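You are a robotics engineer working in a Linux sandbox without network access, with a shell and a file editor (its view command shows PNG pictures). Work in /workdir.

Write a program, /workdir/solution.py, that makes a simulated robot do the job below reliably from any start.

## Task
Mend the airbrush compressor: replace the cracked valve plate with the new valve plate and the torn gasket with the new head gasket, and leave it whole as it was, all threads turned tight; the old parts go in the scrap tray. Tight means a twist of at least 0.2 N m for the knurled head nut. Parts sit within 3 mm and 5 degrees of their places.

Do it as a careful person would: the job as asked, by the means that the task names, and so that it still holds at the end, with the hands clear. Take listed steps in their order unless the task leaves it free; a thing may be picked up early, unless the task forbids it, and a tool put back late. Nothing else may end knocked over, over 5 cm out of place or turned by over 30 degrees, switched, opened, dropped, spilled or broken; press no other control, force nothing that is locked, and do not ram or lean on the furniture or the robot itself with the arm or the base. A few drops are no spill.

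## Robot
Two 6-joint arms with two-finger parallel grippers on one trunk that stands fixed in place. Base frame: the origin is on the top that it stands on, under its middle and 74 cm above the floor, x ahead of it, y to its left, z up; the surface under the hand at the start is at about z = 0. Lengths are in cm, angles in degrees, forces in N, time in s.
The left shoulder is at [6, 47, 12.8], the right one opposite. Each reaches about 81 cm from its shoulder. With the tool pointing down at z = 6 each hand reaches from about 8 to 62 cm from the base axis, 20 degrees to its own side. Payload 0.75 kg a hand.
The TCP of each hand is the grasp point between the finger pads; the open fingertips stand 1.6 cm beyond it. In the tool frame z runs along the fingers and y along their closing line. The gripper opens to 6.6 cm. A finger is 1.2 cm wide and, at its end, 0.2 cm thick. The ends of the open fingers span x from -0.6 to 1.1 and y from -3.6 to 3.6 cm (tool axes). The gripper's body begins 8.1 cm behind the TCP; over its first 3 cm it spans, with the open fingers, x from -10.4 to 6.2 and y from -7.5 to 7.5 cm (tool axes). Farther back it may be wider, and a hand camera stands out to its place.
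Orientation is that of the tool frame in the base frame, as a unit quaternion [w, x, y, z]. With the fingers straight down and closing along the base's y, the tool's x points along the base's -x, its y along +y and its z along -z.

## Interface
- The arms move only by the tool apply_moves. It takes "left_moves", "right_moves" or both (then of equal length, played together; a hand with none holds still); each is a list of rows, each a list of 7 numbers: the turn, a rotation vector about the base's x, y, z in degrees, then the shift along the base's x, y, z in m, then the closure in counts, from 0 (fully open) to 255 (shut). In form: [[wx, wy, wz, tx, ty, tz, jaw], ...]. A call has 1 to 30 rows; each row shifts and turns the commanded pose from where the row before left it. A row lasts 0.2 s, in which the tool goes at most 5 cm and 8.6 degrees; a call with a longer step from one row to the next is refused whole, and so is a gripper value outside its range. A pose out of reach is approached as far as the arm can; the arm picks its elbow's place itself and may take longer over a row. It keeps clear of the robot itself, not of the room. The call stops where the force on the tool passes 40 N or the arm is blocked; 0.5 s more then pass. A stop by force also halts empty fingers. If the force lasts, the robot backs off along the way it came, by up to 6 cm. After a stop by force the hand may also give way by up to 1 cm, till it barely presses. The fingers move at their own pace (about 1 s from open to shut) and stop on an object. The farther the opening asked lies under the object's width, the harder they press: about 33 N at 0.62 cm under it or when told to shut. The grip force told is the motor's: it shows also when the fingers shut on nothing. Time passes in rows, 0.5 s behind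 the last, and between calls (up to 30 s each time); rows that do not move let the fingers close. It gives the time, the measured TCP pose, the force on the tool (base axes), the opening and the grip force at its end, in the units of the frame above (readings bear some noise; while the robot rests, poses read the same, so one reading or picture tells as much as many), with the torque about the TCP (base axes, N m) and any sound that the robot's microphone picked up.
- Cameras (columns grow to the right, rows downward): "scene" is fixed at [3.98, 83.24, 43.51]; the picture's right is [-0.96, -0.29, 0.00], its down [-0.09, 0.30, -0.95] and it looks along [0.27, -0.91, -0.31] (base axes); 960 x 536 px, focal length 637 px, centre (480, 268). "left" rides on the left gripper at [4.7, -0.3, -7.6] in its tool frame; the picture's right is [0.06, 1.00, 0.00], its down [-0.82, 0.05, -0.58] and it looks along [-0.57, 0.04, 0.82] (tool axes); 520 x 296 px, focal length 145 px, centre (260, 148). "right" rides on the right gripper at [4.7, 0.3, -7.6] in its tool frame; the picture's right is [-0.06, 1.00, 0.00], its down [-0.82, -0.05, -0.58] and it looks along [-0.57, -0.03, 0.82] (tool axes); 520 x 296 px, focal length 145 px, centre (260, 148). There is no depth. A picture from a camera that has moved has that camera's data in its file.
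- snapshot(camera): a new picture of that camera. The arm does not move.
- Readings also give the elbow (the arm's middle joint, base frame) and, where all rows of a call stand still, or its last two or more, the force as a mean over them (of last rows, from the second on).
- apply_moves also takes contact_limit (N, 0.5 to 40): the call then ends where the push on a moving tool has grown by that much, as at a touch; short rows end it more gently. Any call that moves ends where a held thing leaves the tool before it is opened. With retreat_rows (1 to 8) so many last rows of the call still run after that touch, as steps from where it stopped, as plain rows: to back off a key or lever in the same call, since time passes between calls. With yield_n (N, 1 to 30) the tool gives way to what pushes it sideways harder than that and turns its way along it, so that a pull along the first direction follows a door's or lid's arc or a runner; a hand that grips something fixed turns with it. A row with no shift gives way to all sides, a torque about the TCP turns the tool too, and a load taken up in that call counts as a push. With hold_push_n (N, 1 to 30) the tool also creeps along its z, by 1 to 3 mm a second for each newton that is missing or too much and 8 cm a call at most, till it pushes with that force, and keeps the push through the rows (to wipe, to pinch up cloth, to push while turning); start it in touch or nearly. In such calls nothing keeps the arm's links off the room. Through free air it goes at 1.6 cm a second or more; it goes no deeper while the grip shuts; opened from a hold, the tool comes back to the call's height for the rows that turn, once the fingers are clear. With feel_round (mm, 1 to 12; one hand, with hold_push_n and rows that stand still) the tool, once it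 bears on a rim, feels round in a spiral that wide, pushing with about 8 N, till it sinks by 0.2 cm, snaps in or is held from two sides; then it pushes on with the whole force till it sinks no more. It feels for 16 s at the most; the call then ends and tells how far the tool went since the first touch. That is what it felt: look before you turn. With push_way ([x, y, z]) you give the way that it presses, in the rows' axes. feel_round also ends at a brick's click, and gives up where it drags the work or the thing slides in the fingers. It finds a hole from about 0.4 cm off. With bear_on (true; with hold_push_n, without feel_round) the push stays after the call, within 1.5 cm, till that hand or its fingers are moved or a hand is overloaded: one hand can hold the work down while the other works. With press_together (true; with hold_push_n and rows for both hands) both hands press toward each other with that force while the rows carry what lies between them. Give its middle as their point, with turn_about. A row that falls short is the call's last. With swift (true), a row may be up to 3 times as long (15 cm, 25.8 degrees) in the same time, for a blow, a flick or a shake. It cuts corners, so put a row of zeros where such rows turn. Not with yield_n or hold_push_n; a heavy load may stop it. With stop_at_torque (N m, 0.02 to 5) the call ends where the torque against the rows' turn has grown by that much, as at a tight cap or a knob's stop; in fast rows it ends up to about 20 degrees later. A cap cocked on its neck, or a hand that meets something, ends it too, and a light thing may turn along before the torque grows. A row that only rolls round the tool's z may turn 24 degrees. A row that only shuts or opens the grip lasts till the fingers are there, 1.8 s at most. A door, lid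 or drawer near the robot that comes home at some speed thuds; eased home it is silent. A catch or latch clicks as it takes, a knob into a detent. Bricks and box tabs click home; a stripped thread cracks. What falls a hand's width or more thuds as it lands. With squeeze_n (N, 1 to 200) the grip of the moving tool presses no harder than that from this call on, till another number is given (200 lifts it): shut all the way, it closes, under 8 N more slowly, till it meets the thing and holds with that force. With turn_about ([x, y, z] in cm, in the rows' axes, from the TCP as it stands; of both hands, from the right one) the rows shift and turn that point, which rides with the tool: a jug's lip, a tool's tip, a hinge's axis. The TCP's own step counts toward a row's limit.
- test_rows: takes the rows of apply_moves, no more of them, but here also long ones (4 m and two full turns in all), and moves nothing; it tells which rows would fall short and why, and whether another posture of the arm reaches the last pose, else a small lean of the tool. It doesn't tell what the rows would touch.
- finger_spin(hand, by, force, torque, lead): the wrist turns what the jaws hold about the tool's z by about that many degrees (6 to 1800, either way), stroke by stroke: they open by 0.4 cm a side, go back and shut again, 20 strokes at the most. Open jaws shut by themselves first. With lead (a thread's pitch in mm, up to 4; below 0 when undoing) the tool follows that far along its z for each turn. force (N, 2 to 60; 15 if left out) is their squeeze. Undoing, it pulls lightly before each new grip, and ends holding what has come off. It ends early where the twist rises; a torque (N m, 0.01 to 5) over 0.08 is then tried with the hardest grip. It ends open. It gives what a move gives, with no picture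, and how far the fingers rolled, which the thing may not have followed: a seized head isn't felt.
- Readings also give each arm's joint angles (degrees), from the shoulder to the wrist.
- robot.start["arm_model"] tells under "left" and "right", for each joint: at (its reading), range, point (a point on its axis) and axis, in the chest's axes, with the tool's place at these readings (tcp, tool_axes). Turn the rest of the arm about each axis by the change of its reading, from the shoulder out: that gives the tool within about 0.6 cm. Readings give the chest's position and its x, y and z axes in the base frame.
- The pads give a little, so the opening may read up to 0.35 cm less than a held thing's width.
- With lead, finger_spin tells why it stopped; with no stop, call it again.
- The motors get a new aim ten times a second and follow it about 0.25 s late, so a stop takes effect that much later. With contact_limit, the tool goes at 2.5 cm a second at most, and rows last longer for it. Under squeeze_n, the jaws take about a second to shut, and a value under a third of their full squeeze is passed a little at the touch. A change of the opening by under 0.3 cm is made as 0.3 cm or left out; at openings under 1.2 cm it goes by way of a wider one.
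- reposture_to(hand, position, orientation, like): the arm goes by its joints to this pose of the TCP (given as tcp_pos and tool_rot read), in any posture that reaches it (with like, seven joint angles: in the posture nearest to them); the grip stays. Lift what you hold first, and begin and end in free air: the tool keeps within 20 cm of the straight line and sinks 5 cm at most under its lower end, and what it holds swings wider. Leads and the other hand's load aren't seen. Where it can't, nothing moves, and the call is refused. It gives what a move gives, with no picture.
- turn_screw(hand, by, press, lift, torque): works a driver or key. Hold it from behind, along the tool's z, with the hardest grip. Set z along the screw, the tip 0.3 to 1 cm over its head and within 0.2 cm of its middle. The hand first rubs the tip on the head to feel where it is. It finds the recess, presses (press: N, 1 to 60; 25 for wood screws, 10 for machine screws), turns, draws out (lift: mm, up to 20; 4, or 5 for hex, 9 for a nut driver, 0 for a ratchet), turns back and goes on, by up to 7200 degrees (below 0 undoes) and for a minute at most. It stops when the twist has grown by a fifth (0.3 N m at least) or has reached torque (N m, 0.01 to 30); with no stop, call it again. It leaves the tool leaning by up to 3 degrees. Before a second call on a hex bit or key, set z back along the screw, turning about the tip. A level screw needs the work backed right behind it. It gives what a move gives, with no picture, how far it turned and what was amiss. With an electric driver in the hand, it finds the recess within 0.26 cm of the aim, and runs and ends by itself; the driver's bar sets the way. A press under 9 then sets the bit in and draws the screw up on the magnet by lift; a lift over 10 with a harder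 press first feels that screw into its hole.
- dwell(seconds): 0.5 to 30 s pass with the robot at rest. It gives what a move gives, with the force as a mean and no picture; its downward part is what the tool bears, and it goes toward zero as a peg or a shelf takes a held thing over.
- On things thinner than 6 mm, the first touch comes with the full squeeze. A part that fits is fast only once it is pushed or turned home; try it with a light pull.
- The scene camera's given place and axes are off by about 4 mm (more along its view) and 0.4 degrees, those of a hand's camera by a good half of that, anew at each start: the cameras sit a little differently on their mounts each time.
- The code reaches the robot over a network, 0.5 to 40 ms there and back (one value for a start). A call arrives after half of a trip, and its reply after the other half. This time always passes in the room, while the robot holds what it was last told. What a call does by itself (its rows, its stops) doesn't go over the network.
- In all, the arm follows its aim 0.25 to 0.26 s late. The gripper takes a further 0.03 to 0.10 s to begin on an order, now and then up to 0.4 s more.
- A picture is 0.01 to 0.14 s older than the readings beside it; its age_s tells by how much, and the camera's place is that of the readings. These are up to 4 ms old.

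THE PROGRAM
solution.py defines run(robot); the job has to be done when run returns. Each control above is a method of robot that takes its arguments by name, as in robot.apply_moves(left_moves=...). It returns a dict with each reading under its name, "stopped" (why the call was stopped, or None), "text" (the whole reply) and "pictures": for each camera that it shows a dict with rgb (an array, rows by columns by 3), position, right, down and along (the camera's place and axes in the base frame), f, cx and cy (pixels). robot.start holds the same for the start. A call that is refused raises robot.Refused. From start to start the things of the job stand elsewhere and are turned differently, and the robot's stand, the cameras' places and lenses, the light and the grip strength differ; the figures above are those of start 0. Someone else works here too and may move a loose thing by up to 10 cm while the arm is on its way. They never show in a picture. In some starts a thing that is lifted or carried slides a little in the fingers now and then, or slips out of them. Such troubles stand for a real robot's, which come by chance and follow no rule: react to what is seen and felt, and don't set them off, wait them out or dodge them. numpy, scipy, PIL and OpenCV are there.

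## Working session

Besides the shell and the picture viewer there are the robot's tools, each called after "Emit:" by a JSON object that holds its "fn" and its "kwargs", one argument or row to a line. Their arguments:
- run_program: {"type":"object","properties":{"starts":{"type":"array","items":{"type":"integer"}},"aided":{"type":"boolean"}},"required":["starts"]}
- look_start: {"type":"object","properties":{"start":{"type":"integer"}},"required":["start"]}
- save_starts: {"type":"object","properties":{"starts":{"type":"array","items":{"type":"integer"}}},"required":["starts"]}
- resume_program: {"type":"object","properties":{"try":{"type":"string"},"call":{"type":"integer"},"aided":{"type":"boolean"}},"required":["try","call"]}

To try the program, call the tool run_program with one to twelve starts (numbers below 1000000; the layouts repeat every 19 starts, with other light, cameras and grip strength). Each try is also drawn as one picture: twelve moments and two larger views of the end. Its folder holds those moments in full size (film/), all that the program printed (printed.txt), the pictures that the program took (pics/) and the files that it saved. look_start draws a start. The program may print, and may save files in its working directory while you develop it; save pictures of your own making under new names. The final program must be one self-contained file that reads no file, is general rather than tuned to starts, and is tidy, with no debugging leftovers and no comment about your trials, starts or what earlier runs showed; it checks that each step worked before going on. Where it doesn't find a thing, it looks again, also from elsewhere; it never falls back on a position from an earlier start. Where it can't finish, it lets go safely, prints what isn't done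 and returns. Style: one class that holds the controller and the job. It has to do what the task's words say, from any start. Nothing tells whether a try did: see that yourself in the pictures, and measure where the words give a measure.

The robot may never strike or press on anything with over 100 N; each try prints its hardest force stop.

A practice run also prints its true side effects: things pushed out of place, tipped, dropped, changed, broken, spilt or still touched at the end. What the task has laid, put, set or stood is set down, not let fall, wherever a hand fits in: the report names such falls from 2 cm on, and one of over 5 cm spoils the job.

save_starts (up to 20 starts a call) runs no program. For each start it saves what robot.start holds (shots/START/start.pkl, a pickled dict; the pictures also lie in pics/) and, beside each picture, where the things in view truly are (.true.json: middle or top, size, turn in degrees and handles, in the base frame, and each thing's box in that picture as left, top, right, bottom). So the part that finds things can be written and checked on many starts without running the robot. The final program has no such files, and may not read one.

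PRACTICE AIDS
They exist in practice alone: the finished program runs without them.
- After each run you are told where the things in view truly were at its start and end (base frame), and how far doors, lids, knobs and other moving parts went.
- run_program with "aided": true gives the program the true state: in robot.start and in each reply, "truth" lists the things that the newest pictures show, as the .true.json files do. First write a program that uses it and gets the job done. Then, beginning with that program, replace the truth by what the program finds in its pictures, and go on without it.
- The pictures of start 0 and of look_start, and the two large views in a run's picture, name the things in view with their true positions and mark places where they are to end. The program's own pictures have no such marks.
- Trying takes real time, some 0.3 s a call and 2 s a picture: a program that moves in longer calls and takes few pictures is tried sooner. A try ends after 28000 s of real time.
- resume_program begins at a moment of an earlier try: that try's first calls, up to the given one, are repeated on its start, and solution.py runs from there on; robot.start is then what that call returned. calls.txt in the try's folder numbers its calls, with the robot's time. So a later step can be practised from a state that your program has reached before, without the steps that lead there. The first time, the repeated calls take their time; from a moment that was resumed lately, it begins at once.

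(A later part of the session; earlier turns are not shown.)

```bash
cd /workdir; sed -n 830,1210p w/core.py
```

```text
    def survey(self):
        """Finds the compressor, learns both arms' errors from it, and finds the spares, the tray and free room."""
        pictures = []
        for hand in HANDS:
            self.reposture(hand, self.outlooks(hand)[0])
        for hand in HANDS:
            for outlook in self.outlooks(hand):
                self.travel(hand, outlook)
                pictures.append(self.look(hand))
        if not self.search(pictures, 'compressor'):
            self.hunt('compressor')
        for hand in self.nearest(self.where('compressor'))[::-1]:
            sights = 0
            for picture in self.views(hand, self.where('compressor'), 25, (0, 50, 100, -50, -100)):
                sights += self.sight(picture, 'compressor', span=24) or self.search([picture], 'compressor')
            if sights < 2:
                raise RuntimeError(f'the {hand} camera does not make out the compressor')
        for picture in pictures:
            self.chart(picture)
        for name in (*SPARES, 'scrap tray'):
            if not self.search(pictures, name):
                self.hunt(name)

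    def hunt(self, name):
        """Looks for a thing from above its last place, then from all round."""
        known = self.located if name == 'compressor' else name in self.things
        last = self.where(name) if known else flat(30, 0)
        for hand in self.nearest(last):
            for height, radius in ((16, 16), (26, 48)) if name != 'compressor' else ((26, 48),):
                for picture in self.views(hand, last, height, (0, 90, -90)):
                    if self.search([picture], name, last[:2, 3], radius):
                        return
            for outlook in self.outlooks(hand):
                self.travel(hand, outlook)
                if self.search([self.look(hand)], name):
                    return
        raise RuntimeError(f'the {name} is nowhere to be seen')

    def confirm(self, picture, name):
        """Makes sure that a thing is about where it was taken to be, and notes exactly where."""
        before = self.where(name)
        if not (self.sight(picture, name) or self.search([picture], name, before[:2, 3], 16)):
            self.hunt(name)
            raise LookupError(f'the {name} had to be looked for')
        change = twist_of(inv(before) @ self.where(name))
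        if norm(change[:2]) > 2 or (abs(change[5]) > 12 and not self.is_round(name)):
            raise LookupError(f'the {name} has moved')

    # ---------------------------------------------------------------- planning

    @staticmethod
    def hold(name, lean, yaw=0):
        """The tool's pose in a part's frame: across its middle, the fingertips near its underside."""
        part = PARTS[name]
        tips = part.spare + .6 * abs(np.sin(np.radians(lean)))
        depth = FINGERTIP - (part.height / 2 - tips) / np.cos(np.radians(lean))
        return flat(0, 0, yaw, part.height / 2) @ pose(turn=(0, -lean, 0)) @ DOWN @ pose((0, 0, -depth))

    @staticmethod
    def headroom(place):
        """From how far above a part's place the hand comes down on it."""
        return (STUD_TIP + 1.9 if place[2, 3] > 10 else max(5.5, place[2, 3] + 4)) - place[2, 3]

    @staticmethod
    def opening_for(name):
        return min(OPEN, PARTS[name].width + 1.6)

    def workable(self, hand, name, place, hold):
        """The place, for a round part turned to suit, if the hand can work there with that hold; else None."""
        places = [place]
        if self.is_round(name):
            outward = bearing(place[:3, 3] - SHOULDER[hand])
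            places = [flat(*place[:2, 3], outward + off, place[2, 3]) for off in (0, 30, -30, 60, -60, 90, -90, 140, -140)]
        blocks = self.obstacles((name, 'scrap tray', *SCRAP) if self.in_tray(place) else (name,))
        for place in places:
            tool = place @ hold
            lines = [self.arm_line(hand, raised(tool, height)) for height in (0, self.headroom(place))]
            if norm(lines[1]) > REACH or norm(lines[0][:2]) < 15 or abs(self.stance(hand, tool)[5]) > 155:
                continue
            points = self.hand_points(hand, tool, self.opening_for(name), False)
            if place[2, 3] > 10 or self.intrusion(points, blocks, .5) < 0:
                return place
        return None

    def in_tray(self, place):
        return (abs((inv(self.where('scrap tray')) @ place)[:3, 3]) < [9, 7, 2.5]).all()

    def plan(self, hand, name, start, end, steepest):
        """A hold with which the hand can bring a part from start to end, with both places; or None."""
        if name in self.borne_by(hand):
            hold = inv(self.things[name][1])
            end = self.workable(hand, name, end, hold)
            return None if end is None else (hold, start, end)
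        upper = start if start[2, 3] > end[2, 3] else end
        ahead = 180 * (abs(self.stance(hand, upper @ DOWN)[5]) > 90)
        for lean in sorted(range(-steepest, steepest + 1, 4), key=lambda lean: abs(lean - .1)):
            for yaw in (0,) if self.is_round(name) else (ahead, 180 - ahead):
                hold = self.hold(name, lean, yaw)
                first = self.workable(hand, name, start, hold)
                last = None if first is None else self.workable(hand, name, end, hold)
                if last is not None:
                    return hold, first, last
        return None

    def spots(self, name, hands):
        """Free places on the table where these hands may lay a part down, the handiest first."""
        free = self.free.copy()
        for frame, low, high, _ in self.obstacles((name,)):
            within = moved(frame, GRID)[..., :2]
            free &= ((within < low) | (within > high)).any(-1)
        room = cv2.distanceTransform(np.pad(free, 1).astype('u1'), cv2.DIST_L2, 5)[1:-1:3, 1:-1:3] * CELL
        points, needed = GRID[::3, ::3, :2], 3.5 if self.is_round(name) else 5.5
        reach = np.max([norm(points - SHOULDER[hand][:2], axis=-1) for hand in hands], 0)
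        cost = 4 * np.maximum(needed + 2 - room, 0) + 2 * np.maximum(reach - 44, 0)
        cost += .3 * norm(points - self.where('compressor')[:2, 3], axis=-1) + .3 * np.maximum(points[..., 0] - 25, 0)
        if len(hands) == 1:     # the middle is kept for passing parts from hand to hand
            cost += np.maximum(16 - abs(points[..., 1]), 0)
        usable = (room > needed) & (reach < 62)
        return points[usable][np.argsort(cost[usable])][:60]

    def destination(self, name, errand):
        if errand == 'fit':
            return self.where('compressor') @ raised(self.seat(name), THREAD * (name in NUTS))
        tray = self.where('scrap tray')
        tray = flat(*tray[:2, 3], bearing(tray[:, 0]), .4)
        taken = [(inv(tray) @ self.where(other))[0, 3] for other in SCRAP
                 if other != name and self.in_tray(self.where(other))]
        return tray @ flat(-3.4 * np.sign(taken[0]) if taken else 3.2, 0, 90)

    def route(self, name, errand):
        """The next leg of an errand ('park', 'fit' or 'scrap'): its hand, its plan and what it does."""
        start, bearer = self.where(name), self.things[name][0]
        hands = [bearer] if bearer in HANDS else self.nearest(start)
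        yaw = bearing(start[:, 0])
        if errand == 'park':
            for hand in hands:
                for steepest in (16, 28):
                    for spot in self.spots(name, [hand]):
                        for turn in (0, 45, -45, 90)[:1 if self.is_round(name) else 4]:
                            plan = self.plan(hand, name, start, flat(*spot, yaw + turn), steepest)
                            if plan:
                                return hand, plan, errand
            raise RuntimeError(f'there is no room to lay the {name} down')
        end = self.destination(name, errand)
        ends = [end] if errand == 'fit' else [end, end @ flat(0, 0, 180)]
        for steepest in (16, 28):
            for hand in sorted(hands, key=self.nearest(end).index):
                for end in ends:
                    plan = self.plan(hand, name, start, end, steepest)
                    if plan:
                        return hand, plan, errand
            giver, taker = hands[0], self.nearest(end)[0]
            for spot in self.spots(name, (giver, taker)):
                for turn in (-90, -60, -120, -30, -150, 0):
                    relay = flat(*spot, yaw + wrap(turn - yaw, 180))
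                    plan = self.plan(giver, name, start, relay, steepest)
                    if plan and any(self.onward(taker, name, relay, end, steepest) for end in ends):
                        return giver, plan, 'park'
        raise RuntimeError(f'neither hand can bring the {name} to its place')

    def onward(self, hand, name, start, end, steepest):
        """Whether the hand could go on with a part once it lies at start."""
        before, self.things[name] = self.things[name], ('table', start)
        plan = self.plan(hand, name, start, end, steepest)
        self.things[name] = before
        return plan is not None

    # ---------------------------------------------------------------- handling parts

    def carry(self, name, errand):
        """Does an errand with a part, in as many legs and attempts as it takes."""
        for _ in range(10):
            hand, (hold, start, end), leg = self.route(name, errand)
            try:
                self.take_turn(hand)
                if name not in self.borne_by(hand):
                    self.note(name, self.things[name][0], start)
                    self.pick(hand, name, hold)
                if leg == 'fit':
                    self.put_on_studs(hand, name, inv(self.where('compressor')) @ end)
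                else:
                    self.set_down(hand, name, end, leg == 'scrap')
                if leg == errand:
                    return
            except LookupError as trouble:
                print(f'Once more: {trouble}.')
                self.back_off(hand)
        raise RuntimeError(f'the {name} could not be brought to its place')

    def back_off(self, hand):
        if not self.borne_by(hand) and self.jaw[hand] == 255:
            self.open_to(hand, self.reading[hand + '_grip_width'] + 1)

    def pick(self, hand, name, hold):
        fitted = self.things[name][0] == 'compressor'
        landmark = 'compressor' if fitted else name
        self.set_opening(hand, self.opening_for(name))
        self.travel(hand, raised(self.where(name) @ hold, self.headroom(self.where(name))))
        self.confirm(self.look(hand), landmark)
        self.lower(hand, self.level(name) @ hold, PARTS[name].height + .9)
        self.confirm(self.look(hand), landmark)
        if self.lower(hand, self.level(name) @ hold, 0) > .55 - PARTS[name].spare:
            raise LookupError(f'the fingers met something beside the {name}')
        self.shut(hand, name)
        grip = twist_of(inv(hold) @ inv(self.level(name)) @ self.tool(hand))
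        seated = self.things[name]
        self.things[name] = (hand, inv(hold @ pose(grip[:3] * [1, 0, 1], grip[3:] * [0, 1, 0])))
        if not self.lift(hand, self.headroom(self.where(name)) if fitted else 1.5, .06 * fitted):
            self.lower(hand, self.frame(seated[0]) @ seated[1] @ hold, 0, slack=.1)
            self.things[name] = seated
            raise LookupError(f'the {name} does not come off')
        self.sight(self.look(hand), name)

    def level(self, name):
        """A thing's pose, taken as level unless it plainly is not."""
        place = self.where(name)
        return place if tilt_of(place) > 4 else flat(*place[:2, 3], bearing(place[:, 0]), place[2, 3])

    def tool_for(self, name, place):
        """The tool pose that puts the held part at that place."""
        return place @ inv(self.things[name][1])

    def let_go(self, hand, name, bearer, room):
        self.note(name, bearer, self.level(name))
        self.open_to(hand, PARTS[name].width + room)
        self.lift(hand, PARTS[name].height + 1.5)

    def set_down(self, hand, name, place, in_tray):
        if in_tray:
            slot = inv(self.level('scrap tray')) @ place
            self.travel(hand, raised(self.tool_for(name, place), 12))
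            self.confirm(self.look(hand), 'scrap tray')
            place = self.level('scrap tray') @ slot
            place[2, 3] = .4
        self.travel(hand, raised(self.tool_for(name, place), 3.5))
        self.sight(self.look(hand), name)
        if self.lower(hand, self.tool_for(name, place), -1) > (1.3 if in_tray else .8):
            self.free[norm(GRID - place[:3, 3], axis=-1) < 4] = False
            raise LookupError(f'something is in the way of the {name}')
        self.let_go(hand, name, 'table', .7 if in_tray else 1.4)
        self.confirm(self.look(hand), name)
        if in_tray and not self.in_tray(self.where(name)):
            raise LookupError(f'the {name} is not in the tray')

    def put_on_studs(self, hand, name, seat):
        """Brings the held part over the studs, feels it onto them, lets it down and checks that it sits."""
        entry = STUD_TIP - seat[2, 3]

        def goal(aside=(0, 0)):
            return self.tool_for(name, self.where('compressor') @ seat @ flat(*aside))

        def watch():
            picture = self.look(hand)
            self.sight(picture, name)
            self.confirm(picture, 'compressor')

        self.travel(hand, raised(goal(), entry + 1.9))
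        watch()
        for aside in ((0, 0), (0, 0), (.1, 0), (-.1, 0), (0, .1), (0, -.1), (.2, 0), (-.2, 0)):
            self.lower(hand, goal(aside), entry + 1, .3)
            watch()
            self.lower(hand, goal(aside), entry + .45, .15, lean=False)
            watch()
            for _ in range(6):
                if norm(goal(aside)[:2, 3] - self.tool(hand)[:2, 3]) < .05:
                    break
                self.nudge(hand, goal(aside), -.03, lean=False)
            self.lower(hand, goal(aside), entry - .7, .15, lean=False)
            self.sight(self.look(hand), name)
            holes = [(0, 0, 0)] if self.is_round(name) else [(-STUD, 0, 0), (STUD, 0, 0)]
            if moved(self.where(name), holes)[:, 2].max() < STUD_TIP - .4:
                break
            self.lift(hand, 2.2)
            watch()
        else:
            raise LookupError(f'the {name} does not go onto the studs')
        if self.lower(hand, goal(aside), -1, .7, .08, False) > .5:
            raise LookupError(f'the {name} sticks on the studs')
        self.let_go(hand, name, 'compressor', 1.4)
        self.check_seat(self.look(hand), name, seat)

    def check_seat(self, picture, name, seat):
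        self.confirm(picture, 'compressor')
        seen = self.sight(picture, name)
        off = twist_of(inv(seat) @ self.things[name][1])
        if not seen or norm(off[:2]) > .4 or abs(off[2]) > .35 or norm(off[3:5]) > 5:
            raise LookupError(f'the {name} does not sit in its place')
        self.things[name] = ('compressor', seat @ flat(*off[:2], off[5]))

    # ---------------------------------------------------------------- turning nuts

    def reach_nut(self, name, way):
        """Sets the open fingers round a nut, wound back for a stroke. Returns the hand."""
        hand = self.nearest(self.where(name))[0]

        def goal(height=0):
            centre = moved(self.where('compressor'), (PARTS[name].along, 0, self.things[name][1][2, 3] + .65))
            tool = self.reachable(hand, self.from_stance(hand, (*centre + [0, 0, .6], 0, 0, -150 * way)))
            return raised(pose(centre - tool[:3, 3] - .6 * tool[:3, 2]) @ tool, height)

        self.take_turn(hand)
        self.set_opening(hand, 4.2)
        self.travel(hand, goal(3.8))
        self.confirm(self.look(hand), 'compressor')
        self.lower(hand, goal(), 1.9)
        self.confirm(self.look(hand), 'compressor')
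        if self.lower(hand, goal(), 0) > .4:
            raise LookupError(f'the fingers met something beside the {name}')
        return hand

    def roll(self, hand, by, rise=0., stride=23., **options):
        """Rolls the tool counter-clockwise (seen from above) about its own axis."""
        aim, count = self.aim[hand], int(abs(by) / stride) + 1
        return self.play(hand, [aim @ flat(0, 0, -by * k / count, -rise * k / count) for k in range(1, count + 1)],
                         23.9, **options)

    def stroke(self, hand, name, way, squeeze, **options):
        """Winds back, grips the nut and turns it by most of a turn. Returns why it stopped, if it did."""
        self.roll(hand, -165 * way - self.wrist_yaw(hand))
        self.shut(hand, name, squeeze)
        return self.roll(hand, 330 * way, way * PITCH * 330 / 360, **options)

    def unscrew(self, name):
        hand = self.reach_nut(name, 1)
        for _ in range(8):
            self.stroke(hand, name, 1, 25)
            self.open_to(hand, 3.6)
        self.things[name] = ('compressor', raised(self.seat(name), THREAD))
        self.lift(hand, 2.5)
        self.carry(name, 'park')

    def screw_on(self, name):
        self.carry(name, 'fit')
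        hand = self.reach_nut(name, -1)
        for _ in range(12):
            before = self.aim[hand]
            stopped = self.stroke(hand, name, -1, 12, stop_at_torque=.15)
            print('stroke', stopped, self.wrist_yaw(hand), self.reading[hand + '_ft_torque'], self.tool(hand)[2, 3])
            if stopped:
                self.play(hand, [before @ flat(0, 0, turn_of(inv(before) @ self.aim[hand])[2])])
            self.open_to(hand, 3.6)
            if stopped:
                break
        self.roll(hand, 60 - self.wrist_yaw(hand))
        self.shut(hand, name)
        for _ in range(30):
            self.roll(hand, -2)
            print('tight', self.wrist_yaw(hand), self.reading[hand + '_ft_torque'])
            if -self.reading[hand + '_ft_torque'][2] * -1 > TIGHT + .11:
                break
        self.open_to(hand, 3.6)
        self.things[name] = ('compressor', self.seat(name))
        self.lift(hand, 2.5)
        self.check_seat(self.look(hand), name, self.seat(name))

    # ---------------------------------------------------------------- the job

    def steps(self):
        """What is to be done, in order: its wording, its method and that one's arguments."""
        return ([('look round', self.survey)]
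                + [(f'take the {name} off', self.unscrew, name) for name in NUTS]
                + [(f'take the {name} off', self.carry, name, 'park') for name in SLEEVES + COVERS]
                + [(f'scrap the {name}', self.carry, name, 'scrap') for name in SCRAP]
                + [(f'fit the {name}', self.carry, name, 'fit') for name in SPARES + COVERS[::-1] + SLEEVES]
                + [(f'screw the {name} tight', self.screw_on, name) for name in NUTS])

    def mend(self):
        steps = self.steps()
        try:
            while steps:
                steps[0][1](*steps[0][2:])
                print(f'Done: {steps.pop(0)[0]}.')
        except (RuntimeError, LookupError, self.robot.Refused) as trouble:
            print(f'Giving up: {trouble}. Not done: {", ".join(step[0] for step in steps)}.')
        for hand in HANDS:
            self.stand_aside(hand)


def run(robot):
    Mender(robot).mend()
```

```bash
cd /workdir; cat w/tail.py w/mk.py w/rp.py w/off.py w/calls.py
```

```text
# ======================= development harness =======================
import pickle as _pk, copy as _cp, traceback as _tb, base64 as _b64, time as _tm, zlib as _zl
np.set_printoptions(precision=2, suppress=True, linewidth=200)
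class _Rob:
    def __init__(s, r, n):
        s.r = r; s.n = n; s.start = r.start; s.Refused = r.Refused; s.truth = r.start.get('truth'); s.log = []; s.known = {}
    def __getattr__(s, k):
        def call(**kw):
            r = getattr(s.r, k)(**kw); s.n += 1
            if 'truth' in r: s.truth = r['truth']
            s.log.append((s.n, k, kw, {a: b for a, b in r.items() if a != 'pictures'}))
            if k != 'snapshot' and (r.get('stopped') or 'heard' in r['text'] or 'short' in r['text']):
                _say('REPLY', s.n, r.get('stopped'), [l for l in r['text'].split('\n') if 'heard' in l or 'short' in l])
            return r
        return call
_out = open('trace.txt', 'w')
def _say(*a): _out.write(' '.join(map(str, a)) + '\n'); _out.flush()
_print = print
def print(*a): _say('>>', *a); _print(*a) if str(a[0]).startswith(('Once', 'Giving')) else None
_TN = {'cracked plate': 'cracked valve plate', 'first sleeve': 'spacer sleeve', 'second sleeve': 'spacer sleeve', 'first nut': 'knurled head nut', 'second nut': 'knurled head nut'}
class Dev(Mender):
    def mem(s): return _cp.deepcopy({k: v for k, v in s.__dict__.items() if k not in ('robot', 'reading', 'shots', 'marks')} | {'reading': {a: b for a, b in s.reading.items() if a not in ('pictures', 'truth', 'text')}})
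    def look(s, hand):
        m = s.mem(); p = super().look(hand); s.shots[s.robot.n] = dict(mem=m, truth=s.robot.truth, hand=hand); p['n'] = s.robot.n; p['truth'] = s.robot.truth
        return p
    def develop(s, hand, shot):
        s.shots[-s.robot.n] = {k: v for k, v in shot.items() if k != 'rgb'}; return super().develop(hand, shot)
    def fit(s, *a):
        r = super().fit(*a); s.ms.append(round(float(r[0]), 2)); return r
    def err(s, name, truth):
        if not truth or (name != 'compressor' and name not in s.things): return ''
        P = s.where(name); C = s.where('compressor')
        if name == 'compressor':
            t = [t for t in truth if t['name'] == 'airbrush compressor']
            if t: s.ct = flat(*t[0]['centre'][:2], t[0]['yaw']) @ flat(0, 1.48)
            return 'off %s' % twist_of(inv(s.ct) @ C)[[0, 1, 5]] if t else ''
        c = moved(P, (0, 0, PARTS[name].height / 2)); t = [t for t in truth if t['name'] == _TN.get(name, name)]
        if not t: return 'no truth'
        t = min(t, key=lambda t: norm(np.array(t['centre']) - c))
        if getattr(s, 'ct', None) is not None: c = moved(s.ct @ inv(C), c)
        return 'ERR %s true %s yaw %s tilt %s' % (c - t['centre'], t['centre'], t['yaw'], t['tilt'])
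    def sight(s, picture, name, span=10):
        s.ms = []; b = s.where(name); ok = super().sight(picture, name, span)
        _say('  sight', picture.get('n'), name, s.things[name][0] if name in s.things else '', bool(ok), max(s.ms, default=0), len(s.ms), 'chg', twist_of(inv(b) @ s.where(name)), s.err(name, picture.get('truth')) if ok else '')
        return ok
    def search(s, pictures, name, *a):
        s.ms = []; ok = super().search(pictures, name, *a)
        _say('  search', pictures[-1].get('n'), name, bool(ok), max(s.ms, default=0), len(s.ms), twist_of(s.where(name)) if ok else '', s.err(name, pictures[-1].get('truth')) if ok else '')
        return ok
    def lower(s, hand, goal, until, *a, **k):
        n = s.robot.n; h = super().lower(hand, goal, until, *a, **k); d = s.tool(hand)
        _say('  lower', s.robot.n, 'calls', s.robot.n - n, 'until %.2f got %.2f' % (until, h), 'miss', d[:2, 3] - goal[:2, 3], turn_of(d @ inv(goal)), 'F', s.reading[hand + '_wrist_force'])
        return h
    def lift(s, hand, by, *a):
        n = s.robot.n; b = s.tool(hand); ok = super().lift(hand, by, *a)
        _say('  lift', s.robot.n, 'calls', s.robot.n - n, ok, s.tool(hand)[:3, 3] - b[:3, 3], 'F', s.reading[hand + '_wrist_force'])
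        return ok
    def travel(s, hand, goal):
        super().travel(hand, goal); d = s.tool(hand)
        _say('  travel', s.robot.n, hand, s.stance(hand, goal), 'miss', d[:3, 3] - goal[:3, 3], turn_of(d @ inv(goal)))
    def shut(s, hand, name, *a):
        try: super().shut(hand, name, *a)
        finally: _say('  shut', s.robot.n, name, s.reading[hand + '_grip_width'], s.reading[hand + '_finger_force'])
    def route(s, name, errand):
        t = _tm.process_time(); r = super().route(name, errand); hand, (hold, a, b), leg = r
        _say(' route', name, errand, hand, leg, 'lean %.0f' % tilt_of(hold @ DOWN), 'to', b[:3, 3], '%.0f' % bearing(b[:, 0]), 'cpu %.1f' % (_tm.process_time() - t)); return r
    def steps(s):
        out = []
        for k, st in list(enumerate(super().steps()))[FIRST:LAST]:
            def go(*a, k=k, st=st):
                s.marks[k] = (s.robot.n, s.mem()); _say('STEP', k, st[0], 'call', s.robot.n, 'time', s.reading['time'])
                try: st[1](*a)
                finally: s.dump()
            out.append((st[0], go, *st[2:]))
        return out
    def dump(s): _pk.dump(dict(marks=s.marks, shots=s.shots, log=s.robot.log), open('log.pkl', 'wb'))
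def run(robot):
    rob = _Rob(robot, CALL)
    if STATE:
        m = Dev.__new__(Dev); m.__dict__.update(_pk.loads(_zl.decompress(_b64.b64decode(STATE)))); m.robot = rob
    else: m = Dev(rob)
    m.shots = {}; m.marks = {}
    try: m.mend()
    except Exception: _say(_tb.format_exc()); _print(_tb.format_exc()[-700:])
    _say('END', rob.n, m.reading['time'], m.state); m.dump(); _print('END', rob.n, m.reading['time'], 'last step', max(m.marks))
"""mk.py [run first [last]] | mk.py - 0 last | mk.py final"""
import sys,pickle,base64,zlib
a=sys.argv[1:]; src=open('/workdir/w/core.py').read()
if a[:1]!=['final']:
    first=int(a[1]) if len(a)>1 else 0; last=int(a[2]) if len(a)>2 else 99; call=0; state=''
    if a and a[0]!='-':
        call,mem=pickle.load(open(f'/workdir/runs/{a[0]}/log.pkl','rb'))['marks'][first]; state=base64.b64encode(zlib.compress(pickle.dumps(mem))).decode(); print('resume',a[0],'call',call)
    src+=open('/workdir/w/tail.py').read()+f'\nFIRST,LAST,CALL,STATE={first},{last},{call},"{state}"\n'
open('/workdir/solution.py','w').write(src); compile(src,'s','exec')
"""replay helper: load(run) -> log; at(run,n) -> (mender, picture)"""
from off import *
import copy
_c={}
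def load(run):
    if run not in _c: _c[run]=pickle.load(open(f'/workdir/runs/{run}/log.pkl','rb'))
    return _c[run]
def at(run,n,cls=Spy):
    L=load(run); s=L['shots'][n]; m=cls.__new__(cls); m.__dict__.update(copy.deepcopy(s['mem'])); m.matches=[]
    import glob
    ks=sorted(k for k in L['shots'] if k>0); fs=sorted((f for f in glob.glob(f'/workdir/runs/{run}/pics/*.png') if 'scene' not in f),key=lambda f:int(f.split('/')[-1].split('_')[0]))
    f=[fs[len(fs)-len(ks)+ks.index(n)]]; assert s['hand'] in f[0],f
    shot=dict(L['shots'][-n]); shot['rgb']=np.array(Image.open(f[0]).convert('RGB'))
    p=m.develop(s['hand'],shot); p['truth']=s['truth']; return m,p
import sys,pickle,json,time,importlib.util,numpy as np,cv2
from PIL import Image
np.set_printoptions(precision=2,suppress=True,linewidth=220)
sys.path.insert(0,'/workdir'); sys.path.insert(0,'/workdir/dev')
import core
from core import *
from ut import sheet
class Fake:
    def __init__(s,start): s.start=pickle.load(open(f'/workdir/shots/{start%19}/start.pkl','rb'))
def overlay(m,pic,names,scale=2,crop=None):
    im=cv2.resize(pic['rgb'].astype('u1'),None,fx=scale,fy=scale,interpolation=cv2.INTER_CUBIC)
    for name in names:
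        if name!='compressor' and name not in m.things: continue
        P=m.where(name); model=m.compressor_shapes() if name=='compressor' else [(c,s,l+P[2,3]) for c,s,l in m.part_shapes(name)]
        pts,px,n,i,o=m.edges(pic,model,inv(m.camera(pic))@P,m.scenery(pic,name))
        if not len(px): continue
        f,w=m.trace(pic,px,n,i,o,1.5); w=w/(1+(((px-f)*n).sum(1)/.45)**2)
        for u,k in zip(px,w): cv2.circle(im,tuple(((u+.5)*scale-.5).round().astype(int).tolist()),1,(255,0,255) if k>.3 else (255,255,0),-1)
    if crop: im=im[int(crop[1]*scale):int(crop[3]*scale),int(crop[0]*scale):int(crop[2]*scale)]
    return im
class Spy(Mender):
    def fit(s,*a):
        r=super().fit(*a); s.matches.append(round(r[0],2)); return r
    matches=[]
import sys,pickle,numpy as np
np.set_printoptions(precision=2,suppress=True,linewidth=220)
L=pickle.load(open(f'/workdir/runs/{sys.argv[1]}/log.pkl','rb'))['log']; a,b=int(sys.argv[2]),int(sys.argv[3])
for n,k,kw,r in L:
    if a<=n<=b and k!='snapshot':
        h='left' if 'left_moves' in kw or kw.get('hand')=='left' else 'right'; rows=np.array(kw.get(h+'_moves',[[0]*7]))
        s=rows.sum(0)
        print(n,h[0],len(rows),'turn',s[:3],'shift',s[3:6]*100,int(rows[-1,6]),'| t %.1f'%r['time'],'p',r[h+'_tcp_pos'],'F',r[h+'_wrist_force'],'T',r[h+'_ft_torque'],'w',r[h+'_grip_width'],'j6',r[h+'_joint angles'][6],(r['stopped'] or '')[:70], r['text'] if len(sys.argv)>4 else '')
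```

```bash
cd /workdir/w; tail -40 ../runs/019_start7/trace.txt | cut -c1-220; grep STEP ../runs/019_start7/trace.txt
```

```text
  lower 1773 calls 5 until 1.90 got 1.97 miss [0.03 0.01] [ 0.38 -0.02 -0.06] F [6.5, -7.3, 3.6]
  sight 1774 compressor  True 0.54 4 chg [ 0.   -0.    0.    0.    0.   -0.02] off [ 0.46 -0.07  0.32]
  lower 1780 calls 6 until 0.00 got 0.03 miss [-0.03 -0.  ] [ 0.32  0.11 -0.01] F [4.9, -7.5, 1.4]
  shut 1782 first nut 2.52 10.2
>> stroke None -164.2 [0.08, -0.11, 0.11] 19.177732939124184
  shut 1786 first nut 2.38 9.6
>> stroke None -164.5 [0.09, -0.09, 0.08] 19.249350021684872
  shut 1790 first nut 2.52 9.8
>> stroke None -164.4 [0.02, 0.12, 0.11] 19.213170929586866
  shut 1794 first nut 2.52 9.6
>> stroke None -164.6 [0.11, 0.03, 0.1] 19.110712928554467
  shut 1798 first nut 2.53 9.7
>> stroke None -165.0 [0.05, -0.15, 0.11] 19.024952206764215
  shut 1802 first nut 2.53 9.6
>> stroke None -164.4 [0.06, 0.02, 0.1] 18.979485049770425
  shut 1806 first nut 2.51 10.0
REPLY 1807 stopped in row 15 (left hand): the torque grew by the amount asked; the commanded pose is now the measured one []
>> stroke stopped in row 15 (left hand): the torque grew by the amount asked; the commanded pose is now the measured one -164.3 [0.03, -0.12, -0.09] 18.94868965863621
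  shut 1812 first nut 0.53 33.4
>> Giving up: the fingers did not shut on the first nut. Not done: screw the first nut tight, screw the second nut tight.
REPLY 1813 stopped in row 3 (left hand): the held thing left the tool; the commanded pose is now the measured one []
Traceback (most recent call last):
  File "solution.py", line 1290, in run
    try: m.mend()
         ~~~~~~^^
  File "solution.py", line 1201, in mend
    self.stand_aside(hand)
    ~~~~~~~~~~~~~~~~^^^^^^
  File "solution.py", line 797, in stand_aside
    self.travel(hand, rest)
    ~~~~~~~~~~~^^^^^^^^^^^^
  File "solution.py", line 1266, in travel
    super().travel(hand, goal); d = s.tool(hand)
    ~~~~~~~~~~~~~~^^^^^^^^^^^^
  File "solution.py", line 727, in travel
    raise LookupError(f'the {hand} arm did not arrive ({stopped})')
LookupError: the left arm did not arrive (stopped in row 3 (left hand): the held thing left the tool; the commanded pose is now the measured one)

END 1813 1771.0 [  -0.08   -0.06    0.29    0.38    1.63   -0.63    0.12    0.34   -0.35    0.21   -0.17   -0.12   -0.07   -0.52    0.51    0.19    0.97   -1.27    0.11   -0.08   -0.05   -0.14   -0.05   -0.07
   30.32    6.6  -132.68]
STEP 0 look round call 0 time 0.0
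STEP 1 take the first nut off call 36 time 52.8
STEP 2 take the second nut off call 116 time 174.6
STEP 3 take the first sleeve off call 199 time 301.6
STEP 4 take the second sleeve off call 243 time 342.4
STEP 5 take the head cover off call 279 time 375.7
STEP 6 take the cylinder head off call 322 time 415.4
STEP 7 scrap the torn gasket call 376 time 465.5
STEP 8 scrap the cracked plate call 469 time 558.1
STEP 9 fit the valve plate call 572 time 664.4
STEP 10 fit the head gasket call 632 time 720.6
STEP 11 fit the cylinder head call 695 time 777.8
STEP 12 fit the head cover call 767 time 842.8
STEP 13 fit the first sleeve call 822 time 891.6
STEP 14 fit the second sleeve call 1439 time 1399.5
STEP 15 screw the first nut tight call 1713 time 1626.0
```

```bash
cd /workdir/w; python3 calls.py 019_start7 1778 1813 | cut -c1-250; cat ../runs/019_start7/printed.txt | tail -30; ls ../runs/019_start7; ls ../runs/019_start7/film
```

```text
1778 l 2 turn [0. 0. 0.] shift [ 0.02  0.   -0.15] 93 | t 1692.5 p [32.8, 8.35, 19.65] F [5.7, -8.9, 1.9] T [0.03, 0.05, -0.06] w 4.02 j6 150.8  
1779 l 2 turn [0. 0. 0.] shift [ 0.3   0.19 -0.15] 93 | t 1693.4 p [32.82, 8.33, 19.63] F [5.1, -8.3, 2.7] T [0.03, 0.05, 0.11] w 4.02 j6 150.7  
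1780 l 2 turn [0. 0. 0.] shift [ 0.02  0.02 -0.15] 93 | t 1694.3 p [32.82, 8.36, 19.49] F [4.9, -7.5, 1.4] T [0.06, 0.06, 0.09] w 4.02 j6 150.7  
1781 l 1 turn [-0.59  0.66 14.27] shift [0. 0. 0.] 93 | t 1695.2 p [32.87, 8.41, 19.33] F [4.5, -7.7, 2.5] T [0.04, 0.04, -0.03] w 4.02 j6 164.5  
1782 l 1 turn [0. 0. 0.] shift [0. 0. 0.] 255 | t 1696.8 p [32.72, 8.4, 19.33] F [3.0, -7.1, 2.5] T [0.01, 0.1, -0.08] w 2.52 j6 164.7  
1783 l 15 turn [  13.55  -15.14 -329.37] shift [ 0.    0.   -0.09] 255 | t 1700.4 p [32.73, 8.4, 19.29] F [2.8, -6.8, -0.2] T [0.08, -0.11, 0.11] w 2.47 j6 -164.2  
1784 l 1 turn [0. 0. 0.] shift [0. 0. 0.] 116 | t 1701.3 p [32.76, 8.44, 19.3] F [3.0, -5.3, 0.2] T [0.0, 0.05, 0.06] w 3.56 j6 -164.8  
1785 l 15 turn [-13.54  15.13 329.17] shift [0. 0. 0.] 116 | t 1705.0 p [32.76, 8.5, 19.35] F [3.6, -4.5, 0.2] T [0.04, 0.07, -0.11] w 3.56 j6 164.6  
1786 l 1 turn [0. 0. 0.] shift [0. 0. 0.] 255 | t 1706.5 p [32.66, 8.4, 19.38] F [-0.9, 0.8, -1.2] T [-0.15, 0.0, 0.05] w 2.38 j6 164.9  
1787 l 15 turn [  13.53  -15.13 -329.37] shift [ 0.    0.   -0.09] 255 | t 1710.0 p [32.68, 8.42, 19.36] F [0.2, -2.6, 0.3] T [0.09, -0.09, 0.08] w 2.38 j6 -164.5  
1788 l 1 turn [0. 0. 0.] shift [0. 0. 0.] 116 | t 1710.9 p [32.73, 8.45, 19.34] F [2.3, -4.3, 0.9] T [0.04, 0.1, 0.02] w 3.58 j6 -165.0  
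1789 l 15 turn [-13.53  15.15 329.37] shift [0. 0. 0.] 116 | t 1714.4 p [32.71, 8.52, 19.36] F [-1.9, 2.3, -2.4] T [-0.03, 0.0, -0.07] w 3.58 j6 164.1  
1790 l 1 turn [0. 0. 0.] shift [0. 0. 0.] 255 | t 1715.9 p [32.66, 8.42, 19.37] F [-0.2, -1.6, 0.4] T [0.01, 0.05, -0.07] w 2.52 j6 164.6  
1791 l 15 turn [  13.53  -15.13 -329.37] shift [ 0.    0.   -0.09] 255 | t 1719.8 p [32.79, 8.33, 19.33] F [2.7, -5.8, 0.2] T [0.02, 0.12, 0.11] w 2.38 j6 -164.4  
1792 l 1 turn [0. 0. 0.] shift [0. 0. 0.] 116 | t 1720.7 p [32.72, 8.52, 19.31] F [-1.6, 0.9, -2.4] T [-0.13, 0.02, 0.07] w 3.58 j6 -164.9  
1793 l 15 turn [-13.52  15.14 329.27] shift [0. 0. 0.] 116 | t 1724.3 p [32.73, 8.55, 19.27] F [-0.5, -0.1, -1.3] T [-0.03, -0.1, -0.07] w 3.58 j6 164.1  
1794 l 1 turn [0. 0. 0.] shift [0. 0. 0.] 255 | t 1726.0 p [32.66, 8.44, 19.26] F [2.1, -4.2, -0.2] T [0.04, 0.11, -0.08] w 2.52 j6 164.3  
1795 l 15 turn [  13.53  -15.13 -329.38] shift [ 0.    0.   -0.09] 255 | t 1730.7 p [32.8, 8.32, 19.23] F [1.8, -5.3, 0.5] T [0.11, 0.03, 0.1] w 2.38 j6 -164.6  
1796 l 1 turn [0. 0. 0.] shift [0. 0. 0.] 116 | t 1731.6 p [32.76, 8.49, 19.25] F [1.9, -2.5, 0.2] T [-0.01, -0.09, 0.09] w 3.58 j6 -165.1  
1797 l 15 turn [-13.54  15.11 329.48] shift [0. 0. 0.] 116 | t 1735.1 p [32.75, 8.49, 19.19] F [2.3, -4.0, 0.2] T [0.05, -0.01, -0.07] w 3.58 j6 164.0  
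1798 l 1 turn [0. 0. 0.] shift [0. 0. 0.] 255 | t 1736.6 p [32.63, 8.55, 19.16] F [-2.5, 1.9, 0.3] T [-0.12, -0.01, -0.09] w 2.53 j6 164.4  
1799 l 15 turn [  13.52  -15.1  -329.38] shift [ 0.    0.   -0.09] 255 | t 1741.8 p [32.72, 8.42, 19.14] F [-2.2, 0.9, -0.4] T [0.05, -0.15, 0.11] w 2.36 j6 -165.0  
1800 l 1 turn [0. 0. 0.] shift [0. 0. 0.] 116 | t 1742.7 p [32.7, 8.45, 19.14] F [-1.7, -0.2, -0.9] T [0.0, -0.04, 0.07] w 3.56 j6 -165.1  
1801 l 15 turn [-13.51  15.12 329.48] shift [0. 0. 0.] 116 | t 1746.2 p [32.82, 8.47, 19.12] F [2.6, -2.7, -1.0] T [0.02, -0.01, -0.09] w 3.56 j6 164.0  
1802 l 1 turn [0. 0. 0.] shift [0. 0. 0.] 255 | t 1747.7 p [32.68, 8.48, 19.12] F [2.6, -5.7, 3.0] T [0.13, 0.12, -0.08] w 2.53 j6 164.6  
1803 l 15 turn [  13.5   -15.13 -329.38] shift [ 0.    0.   -0.09] 255 | t 1752.0 p [32.86, 8.28, 19.1] F [4.7, -8.3, 0.7] T [0.06, 0.02, 0.1] w 2.38 j6 -164.4  
1804 l 1 turn [0. 0. 0.] shift [0. 0. 0.] 116 | t 1752.9 p [32.86, 8.4, 19.1] F [2.5, -6.0, 1.9] T [-0.13, -0.02, 0.04] w 3.58 j6 -165.0  
1805 l 15 turn [-13.49  15.14 329.38] shift [0. 0. 0.] 116 | t 1756.4 p [32.81, 8.53, 19.1] F [1.4, -2.2, 1.2] T [0.07, -0.01, -0.07] w 3.58 j6 164.0  
1806 l 1 turn [0. 0. 0.] shift [0. 0. 0.] 255 | t 1757.9 p [32.66, 8.53, 19.1] F [-0.6, -0.7, 0.3] T [0.04, 0.08, -0.06] w 2.51 j6 164.6  
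1807 l 15 turn [  13.5   -15.15 -329.38] shift [ 0.    0.   -0.09] 255 | t 1763.1 p [32.89, 8.3, 19.07] F [-1.6, 1.6, 0.3] T [0.03, -0.12, -0.09] w 2.48 j6 -164.3 stopped in row 15 (left hand): the torque grew by the amount asked; th 
1808 l 1 turn [-0.78 -0.58 -0.01] shift [0.01 0.29 1.2 ] 255 | t 1763.8 p [32.89, 8.31, 19.08] F [-0.5, -1.0, -12.6] T [-0.19, -0.27, 0.01] w 2.48 j6 -164.2  
1809 l 1 turn [0. 0. 0.] shift [0. 0. 0.] 116 | t 1764.7 p [32.82, 8.5, 19.48] F [2.1, -3.6, -1.2] T [-0.07, 0.01, -0.06] w 3.58 j6 -164.1  
1810 l 10 turn [ -9.17  10.3  223.68] shift [0. 0. 0.] 116 | t 1767.2 p [32.71, 8.58, 20.42] F [-3.5, 3.7, -1.8] T [0.0, -0.08, -0.08] w 3.58 j6 58.8  
1811 l 1 turn [0. 0. 0.] shift [0. 0. 0.] 255 | t 1768.1 p [32.74, 8.48, 20.55] F [0.1, -2.7, 3.2] T [0.05, 0.03, -0.04] w 0.52 j6 59.4  
1812 l 3 turn [0. 0. 0.] shift [0. 0. 0.] 255 | t 1769.2 p [32.74, 8.48, 20.55] F [1.0, -3.0, 2.5] T [0.09, 0.02, -0.12] w 0.53 j6 59.4  
1813 l 15 turn [  2.89  -1.11 -10.5 ] shift [-2.31 35.62  8.32] 255 | t 1771.0 p [32.49, 11.85, 23.14] F [-1.8, 2.7, -2.4] T [-0.07, -0.01, -0.08] w 0.0 j6 54.2 stopped in row 3 (left hand): the held thing left the tool; the comman 
Once more: the fingers met something beside the cylinder head.
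Once more: the first sleeve does not sit in its place.
Once more: the first sleeve does not sit in its place.
Once more: the first sleeve does not sit in its place.
Once more: the first sleeve does not sit in its place.
Once more: the first sleeve does not sit in its place.
Once more: the second sleeve does not sit in its place.
Once more: the second sleeve does not sit in its place.
Giving up: the fingers did not shut on the first nut. Not done: screw the first nut tight, screw the second nut tight.
Traceback (most recent call last):
  File "solution.py", line 1290, in run
    try: m.mend()
         ~~~~~~^^
  File "solution.py", line 1201, in mend
    self.stand_aside(hand)
    ~~~~~~~~~~~~~~~~^^^^^^
  File "solution.py", line 797, in stand_aside
    self.travel(hand, rest)
    ~~~~~~~~~~~^^^^^^^^^^^^
  File "solution.py", line 1266, in travel
    super().travel(hand, goal); d = s.tool(hand)
    ~~~~~~~~~~~~~~^^^^^^^^^^^^
  File "solution.py", line 727, in travel
    raise LookupError(f'the {hand} arm did not arrive ({stopped})')
LookupError: the left arm did not arrive (stopped in row 3 (left hand): the held thing left the tool; the commanded pose is now the measured one)

END 1813 1771.0 last step 15
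calls.txt
film
film.png
log.pkl
pics
printed.txt
solution.py
trace.txt
00_0s.png
01_57s.png
02_112s.png
03_181s.png
04_288s.png
05_444s.png
06_611s.png
07_796s.png
08_979s.png
09_1204s.png
10_1480s.png
11_1771s.png
```

```bash
cd /workdir/w; awk '/STEP 13/,/STEP 15/' ../runs/019_start7/trace.txt | cut -c1-200 | head -90
```

```text
STEP 13 fit the first sleeve call 822 time 891.6
 route first sleeve fit left fit lean 0 to [32.25  9.11 16.3 ] -55 cpu 0.0
  travel 823 left [26.97 23.07  7.3   0.    0.   90.  ] miss [ 0.03 -0.23  0.51] [-0.69 -0.67 -0.49]
  sight 824 first sleeve table True 0.54 4 chg [-0.03 -0.2   0.04  0.   -0.   -0.  ] ERR [ 0.01 -0.12  0.18] true [27.7, 23.1, 0.6] yaw -119.0 tilt 0
  lower 831 calls 7 until 2.10 got 2.05 miss [ 0.   -0.03] [ 0.17 -0.28  0.29] F [-0.5, 0.8, 2.3]
  sight 832 first sleeve table True 0.63 1 chg [-0.09 -0.03  0.09  0.   -0.01 -0.  ] ERR [-0.04 -0.21  0.26] true [27.7, 23.1, 0.6] yaw -119.0 tilt 0
  lower 836 calls 4 until 0.00 got 0.04 miss [0.   0.03] [-0.02 -0.11 -0.3 ] F [0.9, -1.3, 2.2]
  shut 837 first sleeve 1.39 32.6
  lift 840 calls 3 True [ 0.08 -0.02  1.38] F [-0.8, -0.2, -3.8]
  sight 841 first sleeve left True 0.67 1 chg [ 0.02 -0.03 -0.    0.    0.    0.  ] ERR [ 0.03 -0.18  0.24] true [27.7, 23.1, 2.0] yaw -118.0 tilt 1
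  travel 842 left [32.31  9.08 22.66 -0.06 -0.04 -0.03] miss [0.   0.48 0.33] [-0.04 -0.02  0.44]
  sight 843 first sleeve left True 0.64 1 chg [-0.06 -0.01 -0.03 -0.    0.16 -0.  ] ERR [-0.14 -0.02  0.31] true [32.9, 9.7, 21.5] yaw 147.0 tilt 0
  sight 843 compressor  True 0.52 4 chg [-0.   -0.01  0.    0.    0.   -0.  ] off [ 0.4  -0.35  0.34]
  lower 848 calls 5 until 3.70 got 3.49 miss [ 0.04 -0.1 ] [-0.06  0.02 -0.25] F [3.1, -3.9, 3.4]
  sight 849 first sleeve left True 0.58 4 chg [ 0.01  0.03 -0.02 -0.01  0.12 -0.  ] ERR [-0.14 -0.04  0.27] true [33.0, 9.1, 20.1] yaw 146.0 tilt 0
  sight 849 compressor  True 0.56 4 chg [0. 0. 0. 0. 0. 0.] off [ 0.4  -0.35  0.34]
  lower 850 calls 1 until 3.15 got 3.06 miss [ 0.07 -0.03] [ 0.38  0.23 -0.19] F [3.3, -6.5, 2.5]
  sight 851 first sleeve left True 0.43 4 chg [-0.03 -0.02 -0.01  0.    0.08 -0.  ] ERR [-0.16 -0.05  0.25] true [33.0, 9.2, 19.7] yaw 146.0 tilt 0
  sight 851 compressor  True 0.55 4 chg [-0. -0.  0.  0.  0. -0.] off [ 0.4  -0.35  0.34]
  lower 859 calls 8 until 2.00 got 1.96 miss [-0.05 -0.03] [ 0.45  0.52 -0.07] F [2.3, -5.6, 3.1]
  sight 860 first sleeve left True 0.4 4 chg [ 0.02 -0.    0.01  0.   -0.04 -0.  ] ERR [-0.16 -0.07  0.27] true [32.9, 9.2, 18.6] yaw 147.0 tilt 1
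  lower 869 calls 9 until -1.00 got 0.27 miss [-0.15  0.06] [-0.09  0.25 -0.05] F [-3.7, 2.0, -4.3]
  lift 874 calls 4 True [-0.    0.04  3.05] F [-4.2, 7.1, -3.7]
  sight 875 compressor  True 0.5 4 chg [-0.    0.    0.    0.    0.   -0.03] off [ 0.4  -0.35  0.31]
  sight 875 first sleeve compressor True 0.45 4 chg [-0.01  0.02  0.03 -0.   -0.    0.  ] ERR [-0.15  0.04  0.42] true [32.8, 9.2, 16.9] yaw 147.0 tilt 0
>> Once more: the first sleeve does not sit in its place.
 route first sleeve fit left fit lean 0 to [32.26  9.11 16.3 ] -55 cpu 0.0
  travel 876 left [32.11  9.19 22.7   0.    0.    0.  ] miss [ 0.11  0.38 -0.12] [ 0.36 -0.    0.48]
  sight 877 compressor  True 0.51 4 chg [-0.    0.01  0.    0.    0.   -0.02] off [ 0.4  -0.34  0.29]
  lower 882 calls 5 until 2.10 got 2.00 miss [-0.03 -0.03] [ 0.14 -0.07  0.02] F [3.5, -4.6, 2.8]
  sight 883 compressor  True 0.49 4 chg [ 0.    0.    0.    0.    0.   -0.01] off [ 0.4  -0.34  0.28]
  lower 889 calls 6 until 0.00 got -0.26 miss [-0.06  0.02] [ 0.31 -0.05 -0.16] F [3.6, -5.7, 2.0]
  shut 890 first sleeve 1.38 33.7
  lift 896 calls 6 True [-0.08  0.18  4.49] F [-4.8, 8.0, -4.5]
  sight 897 first sleeve left True 0.6 1 chg [-0.01 -0.03 -0.04  0.    0.21 -0.  ] ERR [-0.19 -0.02  0.38] true [32.7, 9.4, 21.4] yaw 147.0 tilt 0
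  travel 898 left [32.23  9.21 22.47  0.09  0.07 -0.04] miss [-0.27  0.21  0.29] [ 0.22 -0.11 -0.2 ]
  sight 899 first sleeve left True 0.61 1 chg [ 0.02 -0.   -0.03 -0.    0.18 -0.  ] ERR [-0.17 -0.03  0.36] true [32.7, 9.4, 21.4] yaw 147.0 tilt 0
  sight 899 compressor  True 0.53 4 chg [-0.    0.    0.    0.    0.   -0.01] off [ 0.4  -0.33  0.27]
  lower 903 calls 4 until 3.70 got 3.60 miss [ 0.05 -0.06] [ 0.34 -0.07 -0.12] F [2.9, -4.8, 2.4]
  sight 904 first sleeve left True 0.59 1 chg [-0.04  0.02 -0.02 -0.01  0.13 -0.  ] ERR [-0.17  0.05  0.37] true [33.0, 9.1, 20.1] yaw 147.0 tilt 0
  sight 904 compressor  True 0.54 4 chg [ 0. -0.  0.  0.  0.  0.] off [ 0.4  -0.34  0.27]
  lower 906 calls 2 until 3.15 got 3.09 miss [ 0.05 -0.01] [ 0.5   0.23 -0.1 ] F [0.9, -2.8, 0.2]
  sight 907 first sleeve left True 0.6 1 chg [ 0.01 -0.02 -0.01  0.    0.04 -0.  ] ERR [-0.17 -0.06  0.38] true [33.0, 9.2, 19.6] yaw 147.0 tilt 0
  sight 907 compressor  True 0.53 4 chg [-0.  0.  0.  0.  0. -0.] off [ 0.4  -0.33  0.27]
  lower 913 calls 6 until 2.00 got 3.05 miss [-0.19  0.27] [ 0.42  0.22 -0.09] F [-4.3, 5.2, -3.6]
  sight 914 first sleeve left True 0.59 1 chg [ 0.02  0.02 -0.01 -0.01  0.07 -0.  ] ERR [-0.18 -0.07  0.28] true [32.8, 9.5, 19.9] yaw 147.0 tilt 0
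  lift 917 calls 3 True [0.02 0.04 2.3 ] F [-6.0, 7.4, -4.7]
  sight 918 first sleeve left True 0.72 1 chg [-0.03  0.   -0.02 -0.    0.13 -0.  ] ERR [-0.16 -0.01  0.25] true [32.8, 9.5, 22.2] yaw 147.0 tilt 0
  sight 918 compressor  True 0.53 4 chg [-0.  0.  0.  0.  0. -0.] off [ 0.4  -0.33  0.27]
  lower 923 calls 5 until 3.70 got 3.59 miss [ 0.01 -0.03] [ 0.38  0.26 -0.14] F [6.5, -8.9, 3.6]
  sight 924 first sleeve left True 0.61 1 chg [ 0.02  0.03 -0.01 -0.    0.04 -0.  ] ERR [-0.17 -0.06  0.28] true [33.0, 9.2, 20.2] yaw 147.0 tilt 0
  sight 924 compressor  True 0.54 4 chg [ 0.  0.  0.  0.  0. -0.] off [ 0.4  -0.33  0.27]
  lower 927 calls 3 until 3.15 got 3.13 miss [0.02 0.01] [ 0.45  0.3  -0.01] F [6.4, -8.1, 2.0]
  sight 928 first sleeve left True 0.52 4 chg [ 0.02  0.01 -0.   -0.    0.02 -0.  ] ERR [-0.18 -0.02  0.33] true [33.0, 9.2, 19.7] yaw 148.0 tilt 0
  sight 928 compressor  True 0.52 4 chg [-0.    0.    0.    0.    0.   -0.01] off [ 0.4  -0.33  0.26]
  lower 937 calls 9 until 2.00 got 1.99 miss [-0.06 -0.04] [ 0.21  0.3  -0.21] F [3.4, -8.0, 2.7]
  sight 938 first sleeve left True 0.44 4 chg [-0.01 -0.04 -0.    0.01  0.02 -0.  ] ERR [-0.22 -0.08  0.29] true [32.9, 9.2, 18.6] yaw 147.0 tilt 1
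  lower 949 calls 11 until -1.00 got 0.32 miss [-0.18  0.1 ] [-0.66 -0.14 -0.34] F [-4.5, 2.8, -4.9]
  lift 954 calls 4 True [0.01 0.01 2.89] F [-5.2, 7.9, -3.6]
  sight 955 compressor  True 0.5 4 chg [ 0.  0.  0.  0.  0. -0.] off [ 0.4  -0.33  0.26]
  sight 955 first sleeve compressor True 0.42 4 chg [-0.09 -0.04 -0.02 -0.    0.    0.  ] ERR [-0.27  0.2   0.71] true [32.8, 9.1, 16.9] yaw 148.0 tilt 0
>> Once more: the first sleeve does not sit in its place.
 route first sleeve fit left fit lean 0 to [32.28  9.1  16.3 ] -55 cpu 0.0
  travel 956 left [32.01  9.24 22.7   0.    0.    0.  ] miss [-0.01  0.43  0.18] [ 0.05 -0.18  0.15]
  sight 957 compressor  True 0.51 4 chg [ 0.    0.    0.    0.    0.   -0.01] off [ 0.4  -0.32  0.25]
  lower 961 calls 4 until 2.10 got 2.00 miss [-0.02 -0.03] [0.2  0.1  0.24] F [3.9, -3.3, 2.8]
  sight 962 compressor  True 0.5 4 chg [ 0.    0.01  0.    0.    0.   -0.02] off [ 0.4  -0.31  0.23]
  lower 967 calls 5 until 0.00 got 0.07 miss [0.02 0.  ] [0.09 0.13 0.14] F [3.1, -2.9, 1.8]
  shut 968 first sleeve 1.38 32.6
  lift 974 calls 6 True [-0.03  0.05  4.28] F [-4.9, 7.6, -4.7]
  sight 975 first sleeve left True 0.4 4 chg [-0.02 -0.02 -0.03  0.01  0.19  0.  ] ERR [-0.3   0.17  0.66] true [32.8, 9.2, 21.2] yaw 147.0 tilt 0
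  travel 976 left [32.31  9.09 22.71 -0.16 -0.11 -0.03] miss [-0.11 -0.    0.3 ] [-0.26 -0.27  0.03]
  sight 977 first sleeve left True 0.38 4 chg [-0.01  0.01 -0.04 -0.    0.21  0.  ] ERR [-0.32  0.18  0.67] true [33.0, 9.0, 21.1] yaw 147.0 tilt 1
  sight 977 compressor  True 0.53 4 chg [-0.   -0.01  0.    0.    0.    0.01] off [ 0.4  -0.31  0.23]
  lower 981 calls 4 until 3.70 got 3.66 miss [0.   0.01] [ 0.07 -0.01 -0.04] F [3.5, -5.2, 2.9]
  sight 982 first sleeve left False 0.27 4 chg [ 0.  0.  0. -0. -0. -0.] 
  sight 982 compressor  True 0.52 4 chg [ 0. -0.  0.  0.  0.  0.] off [ 0.4  -0.31  0.23]
  lower 989 calls 7 until 3.15 got 3.39 miss [-0.31  0.09] [ 0.23 -0.24 -0.02] F [-3.6, 6.8, -4.3]
  sight 990 first sleeve left True 0.39 4 chg [-0.   -0.04 -0.02  0.    0.13 -0.  ] ERR [-0.35  0.15  0.62] true [32.8, 9.1, 19.7] yaw 147.0 tilt 1
  sight 990 compressor  True 0.52 4 chg [ 0. -0.  0.  0.  0.  0.] off [ 0.4  -0.32  0.24]
  lower 1000 calls 5 until 2.00 got 3.35 miss [-0.25  0.13] [ 0.25 -0.07 -0.03] F [-4.2, 7.0, -3.7]
  sight 1001 first sleeve left True 0.39 4 chg [-0.01  0.05 -0.03 -0.01  0.21  0.  ] ERR [-0.32  0.15  0.59] true [32.9, 9.2, 19.7] yaw 147.0 tilt 0
  lift 1004 calls 3 True [ 0.01 -0.05  2.17] F [-5.0, 8.9, -4.6]
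  sight 1005 first sleeve left True 0.5 4 chg [ 0.05 -0.05 -0.03  0.01  0.22  0.  ] ERR [-0.32  0.12  0.53] true [32.9, 9.1, 21.9] yaw 147.0 tilt 0
  sight 1005 compressor  True 0.55 4 chg [ 0. -0.  0.  0.  0.  0.] off [ 0.4  -0.32  0.24]
  lower 1010 calls 5 until 3.70 got 3.59 miss [0.03 0.05] [0.66 0.55 0.11] F [7.4, -8.1, 3.2]
  sight 1011 first sleeve left True 0.41 4 chg [ 0.02  0.05 -0.02 -0.01  0.15  0.  ] ERR [-0.24  0.15  0.57] true [33.1, 9.1, 19.9] yaw 148.0 tilt 0
  sight 1011 compressor  True 0.54 4 chg [ 0. -0.  0.  0.  0.  0.] off [ 0.4  -0.32  0.25]
  lower 1021 calls 10 until 3.15 got 3.22 miss [-0.22  0.28] [0.32 0.26 0.1 ] F [-3.4, 6.1, -4.3]
  sight 1022 first sleeve left True 0.54 4 chg [-0.04 -0.04 -0.03  0.01  0.16 -0.  ] ERR [-0.3   0.07  0.51] true [32.8, 9.4, 19.9] yaw 148.0 tilt 0
```

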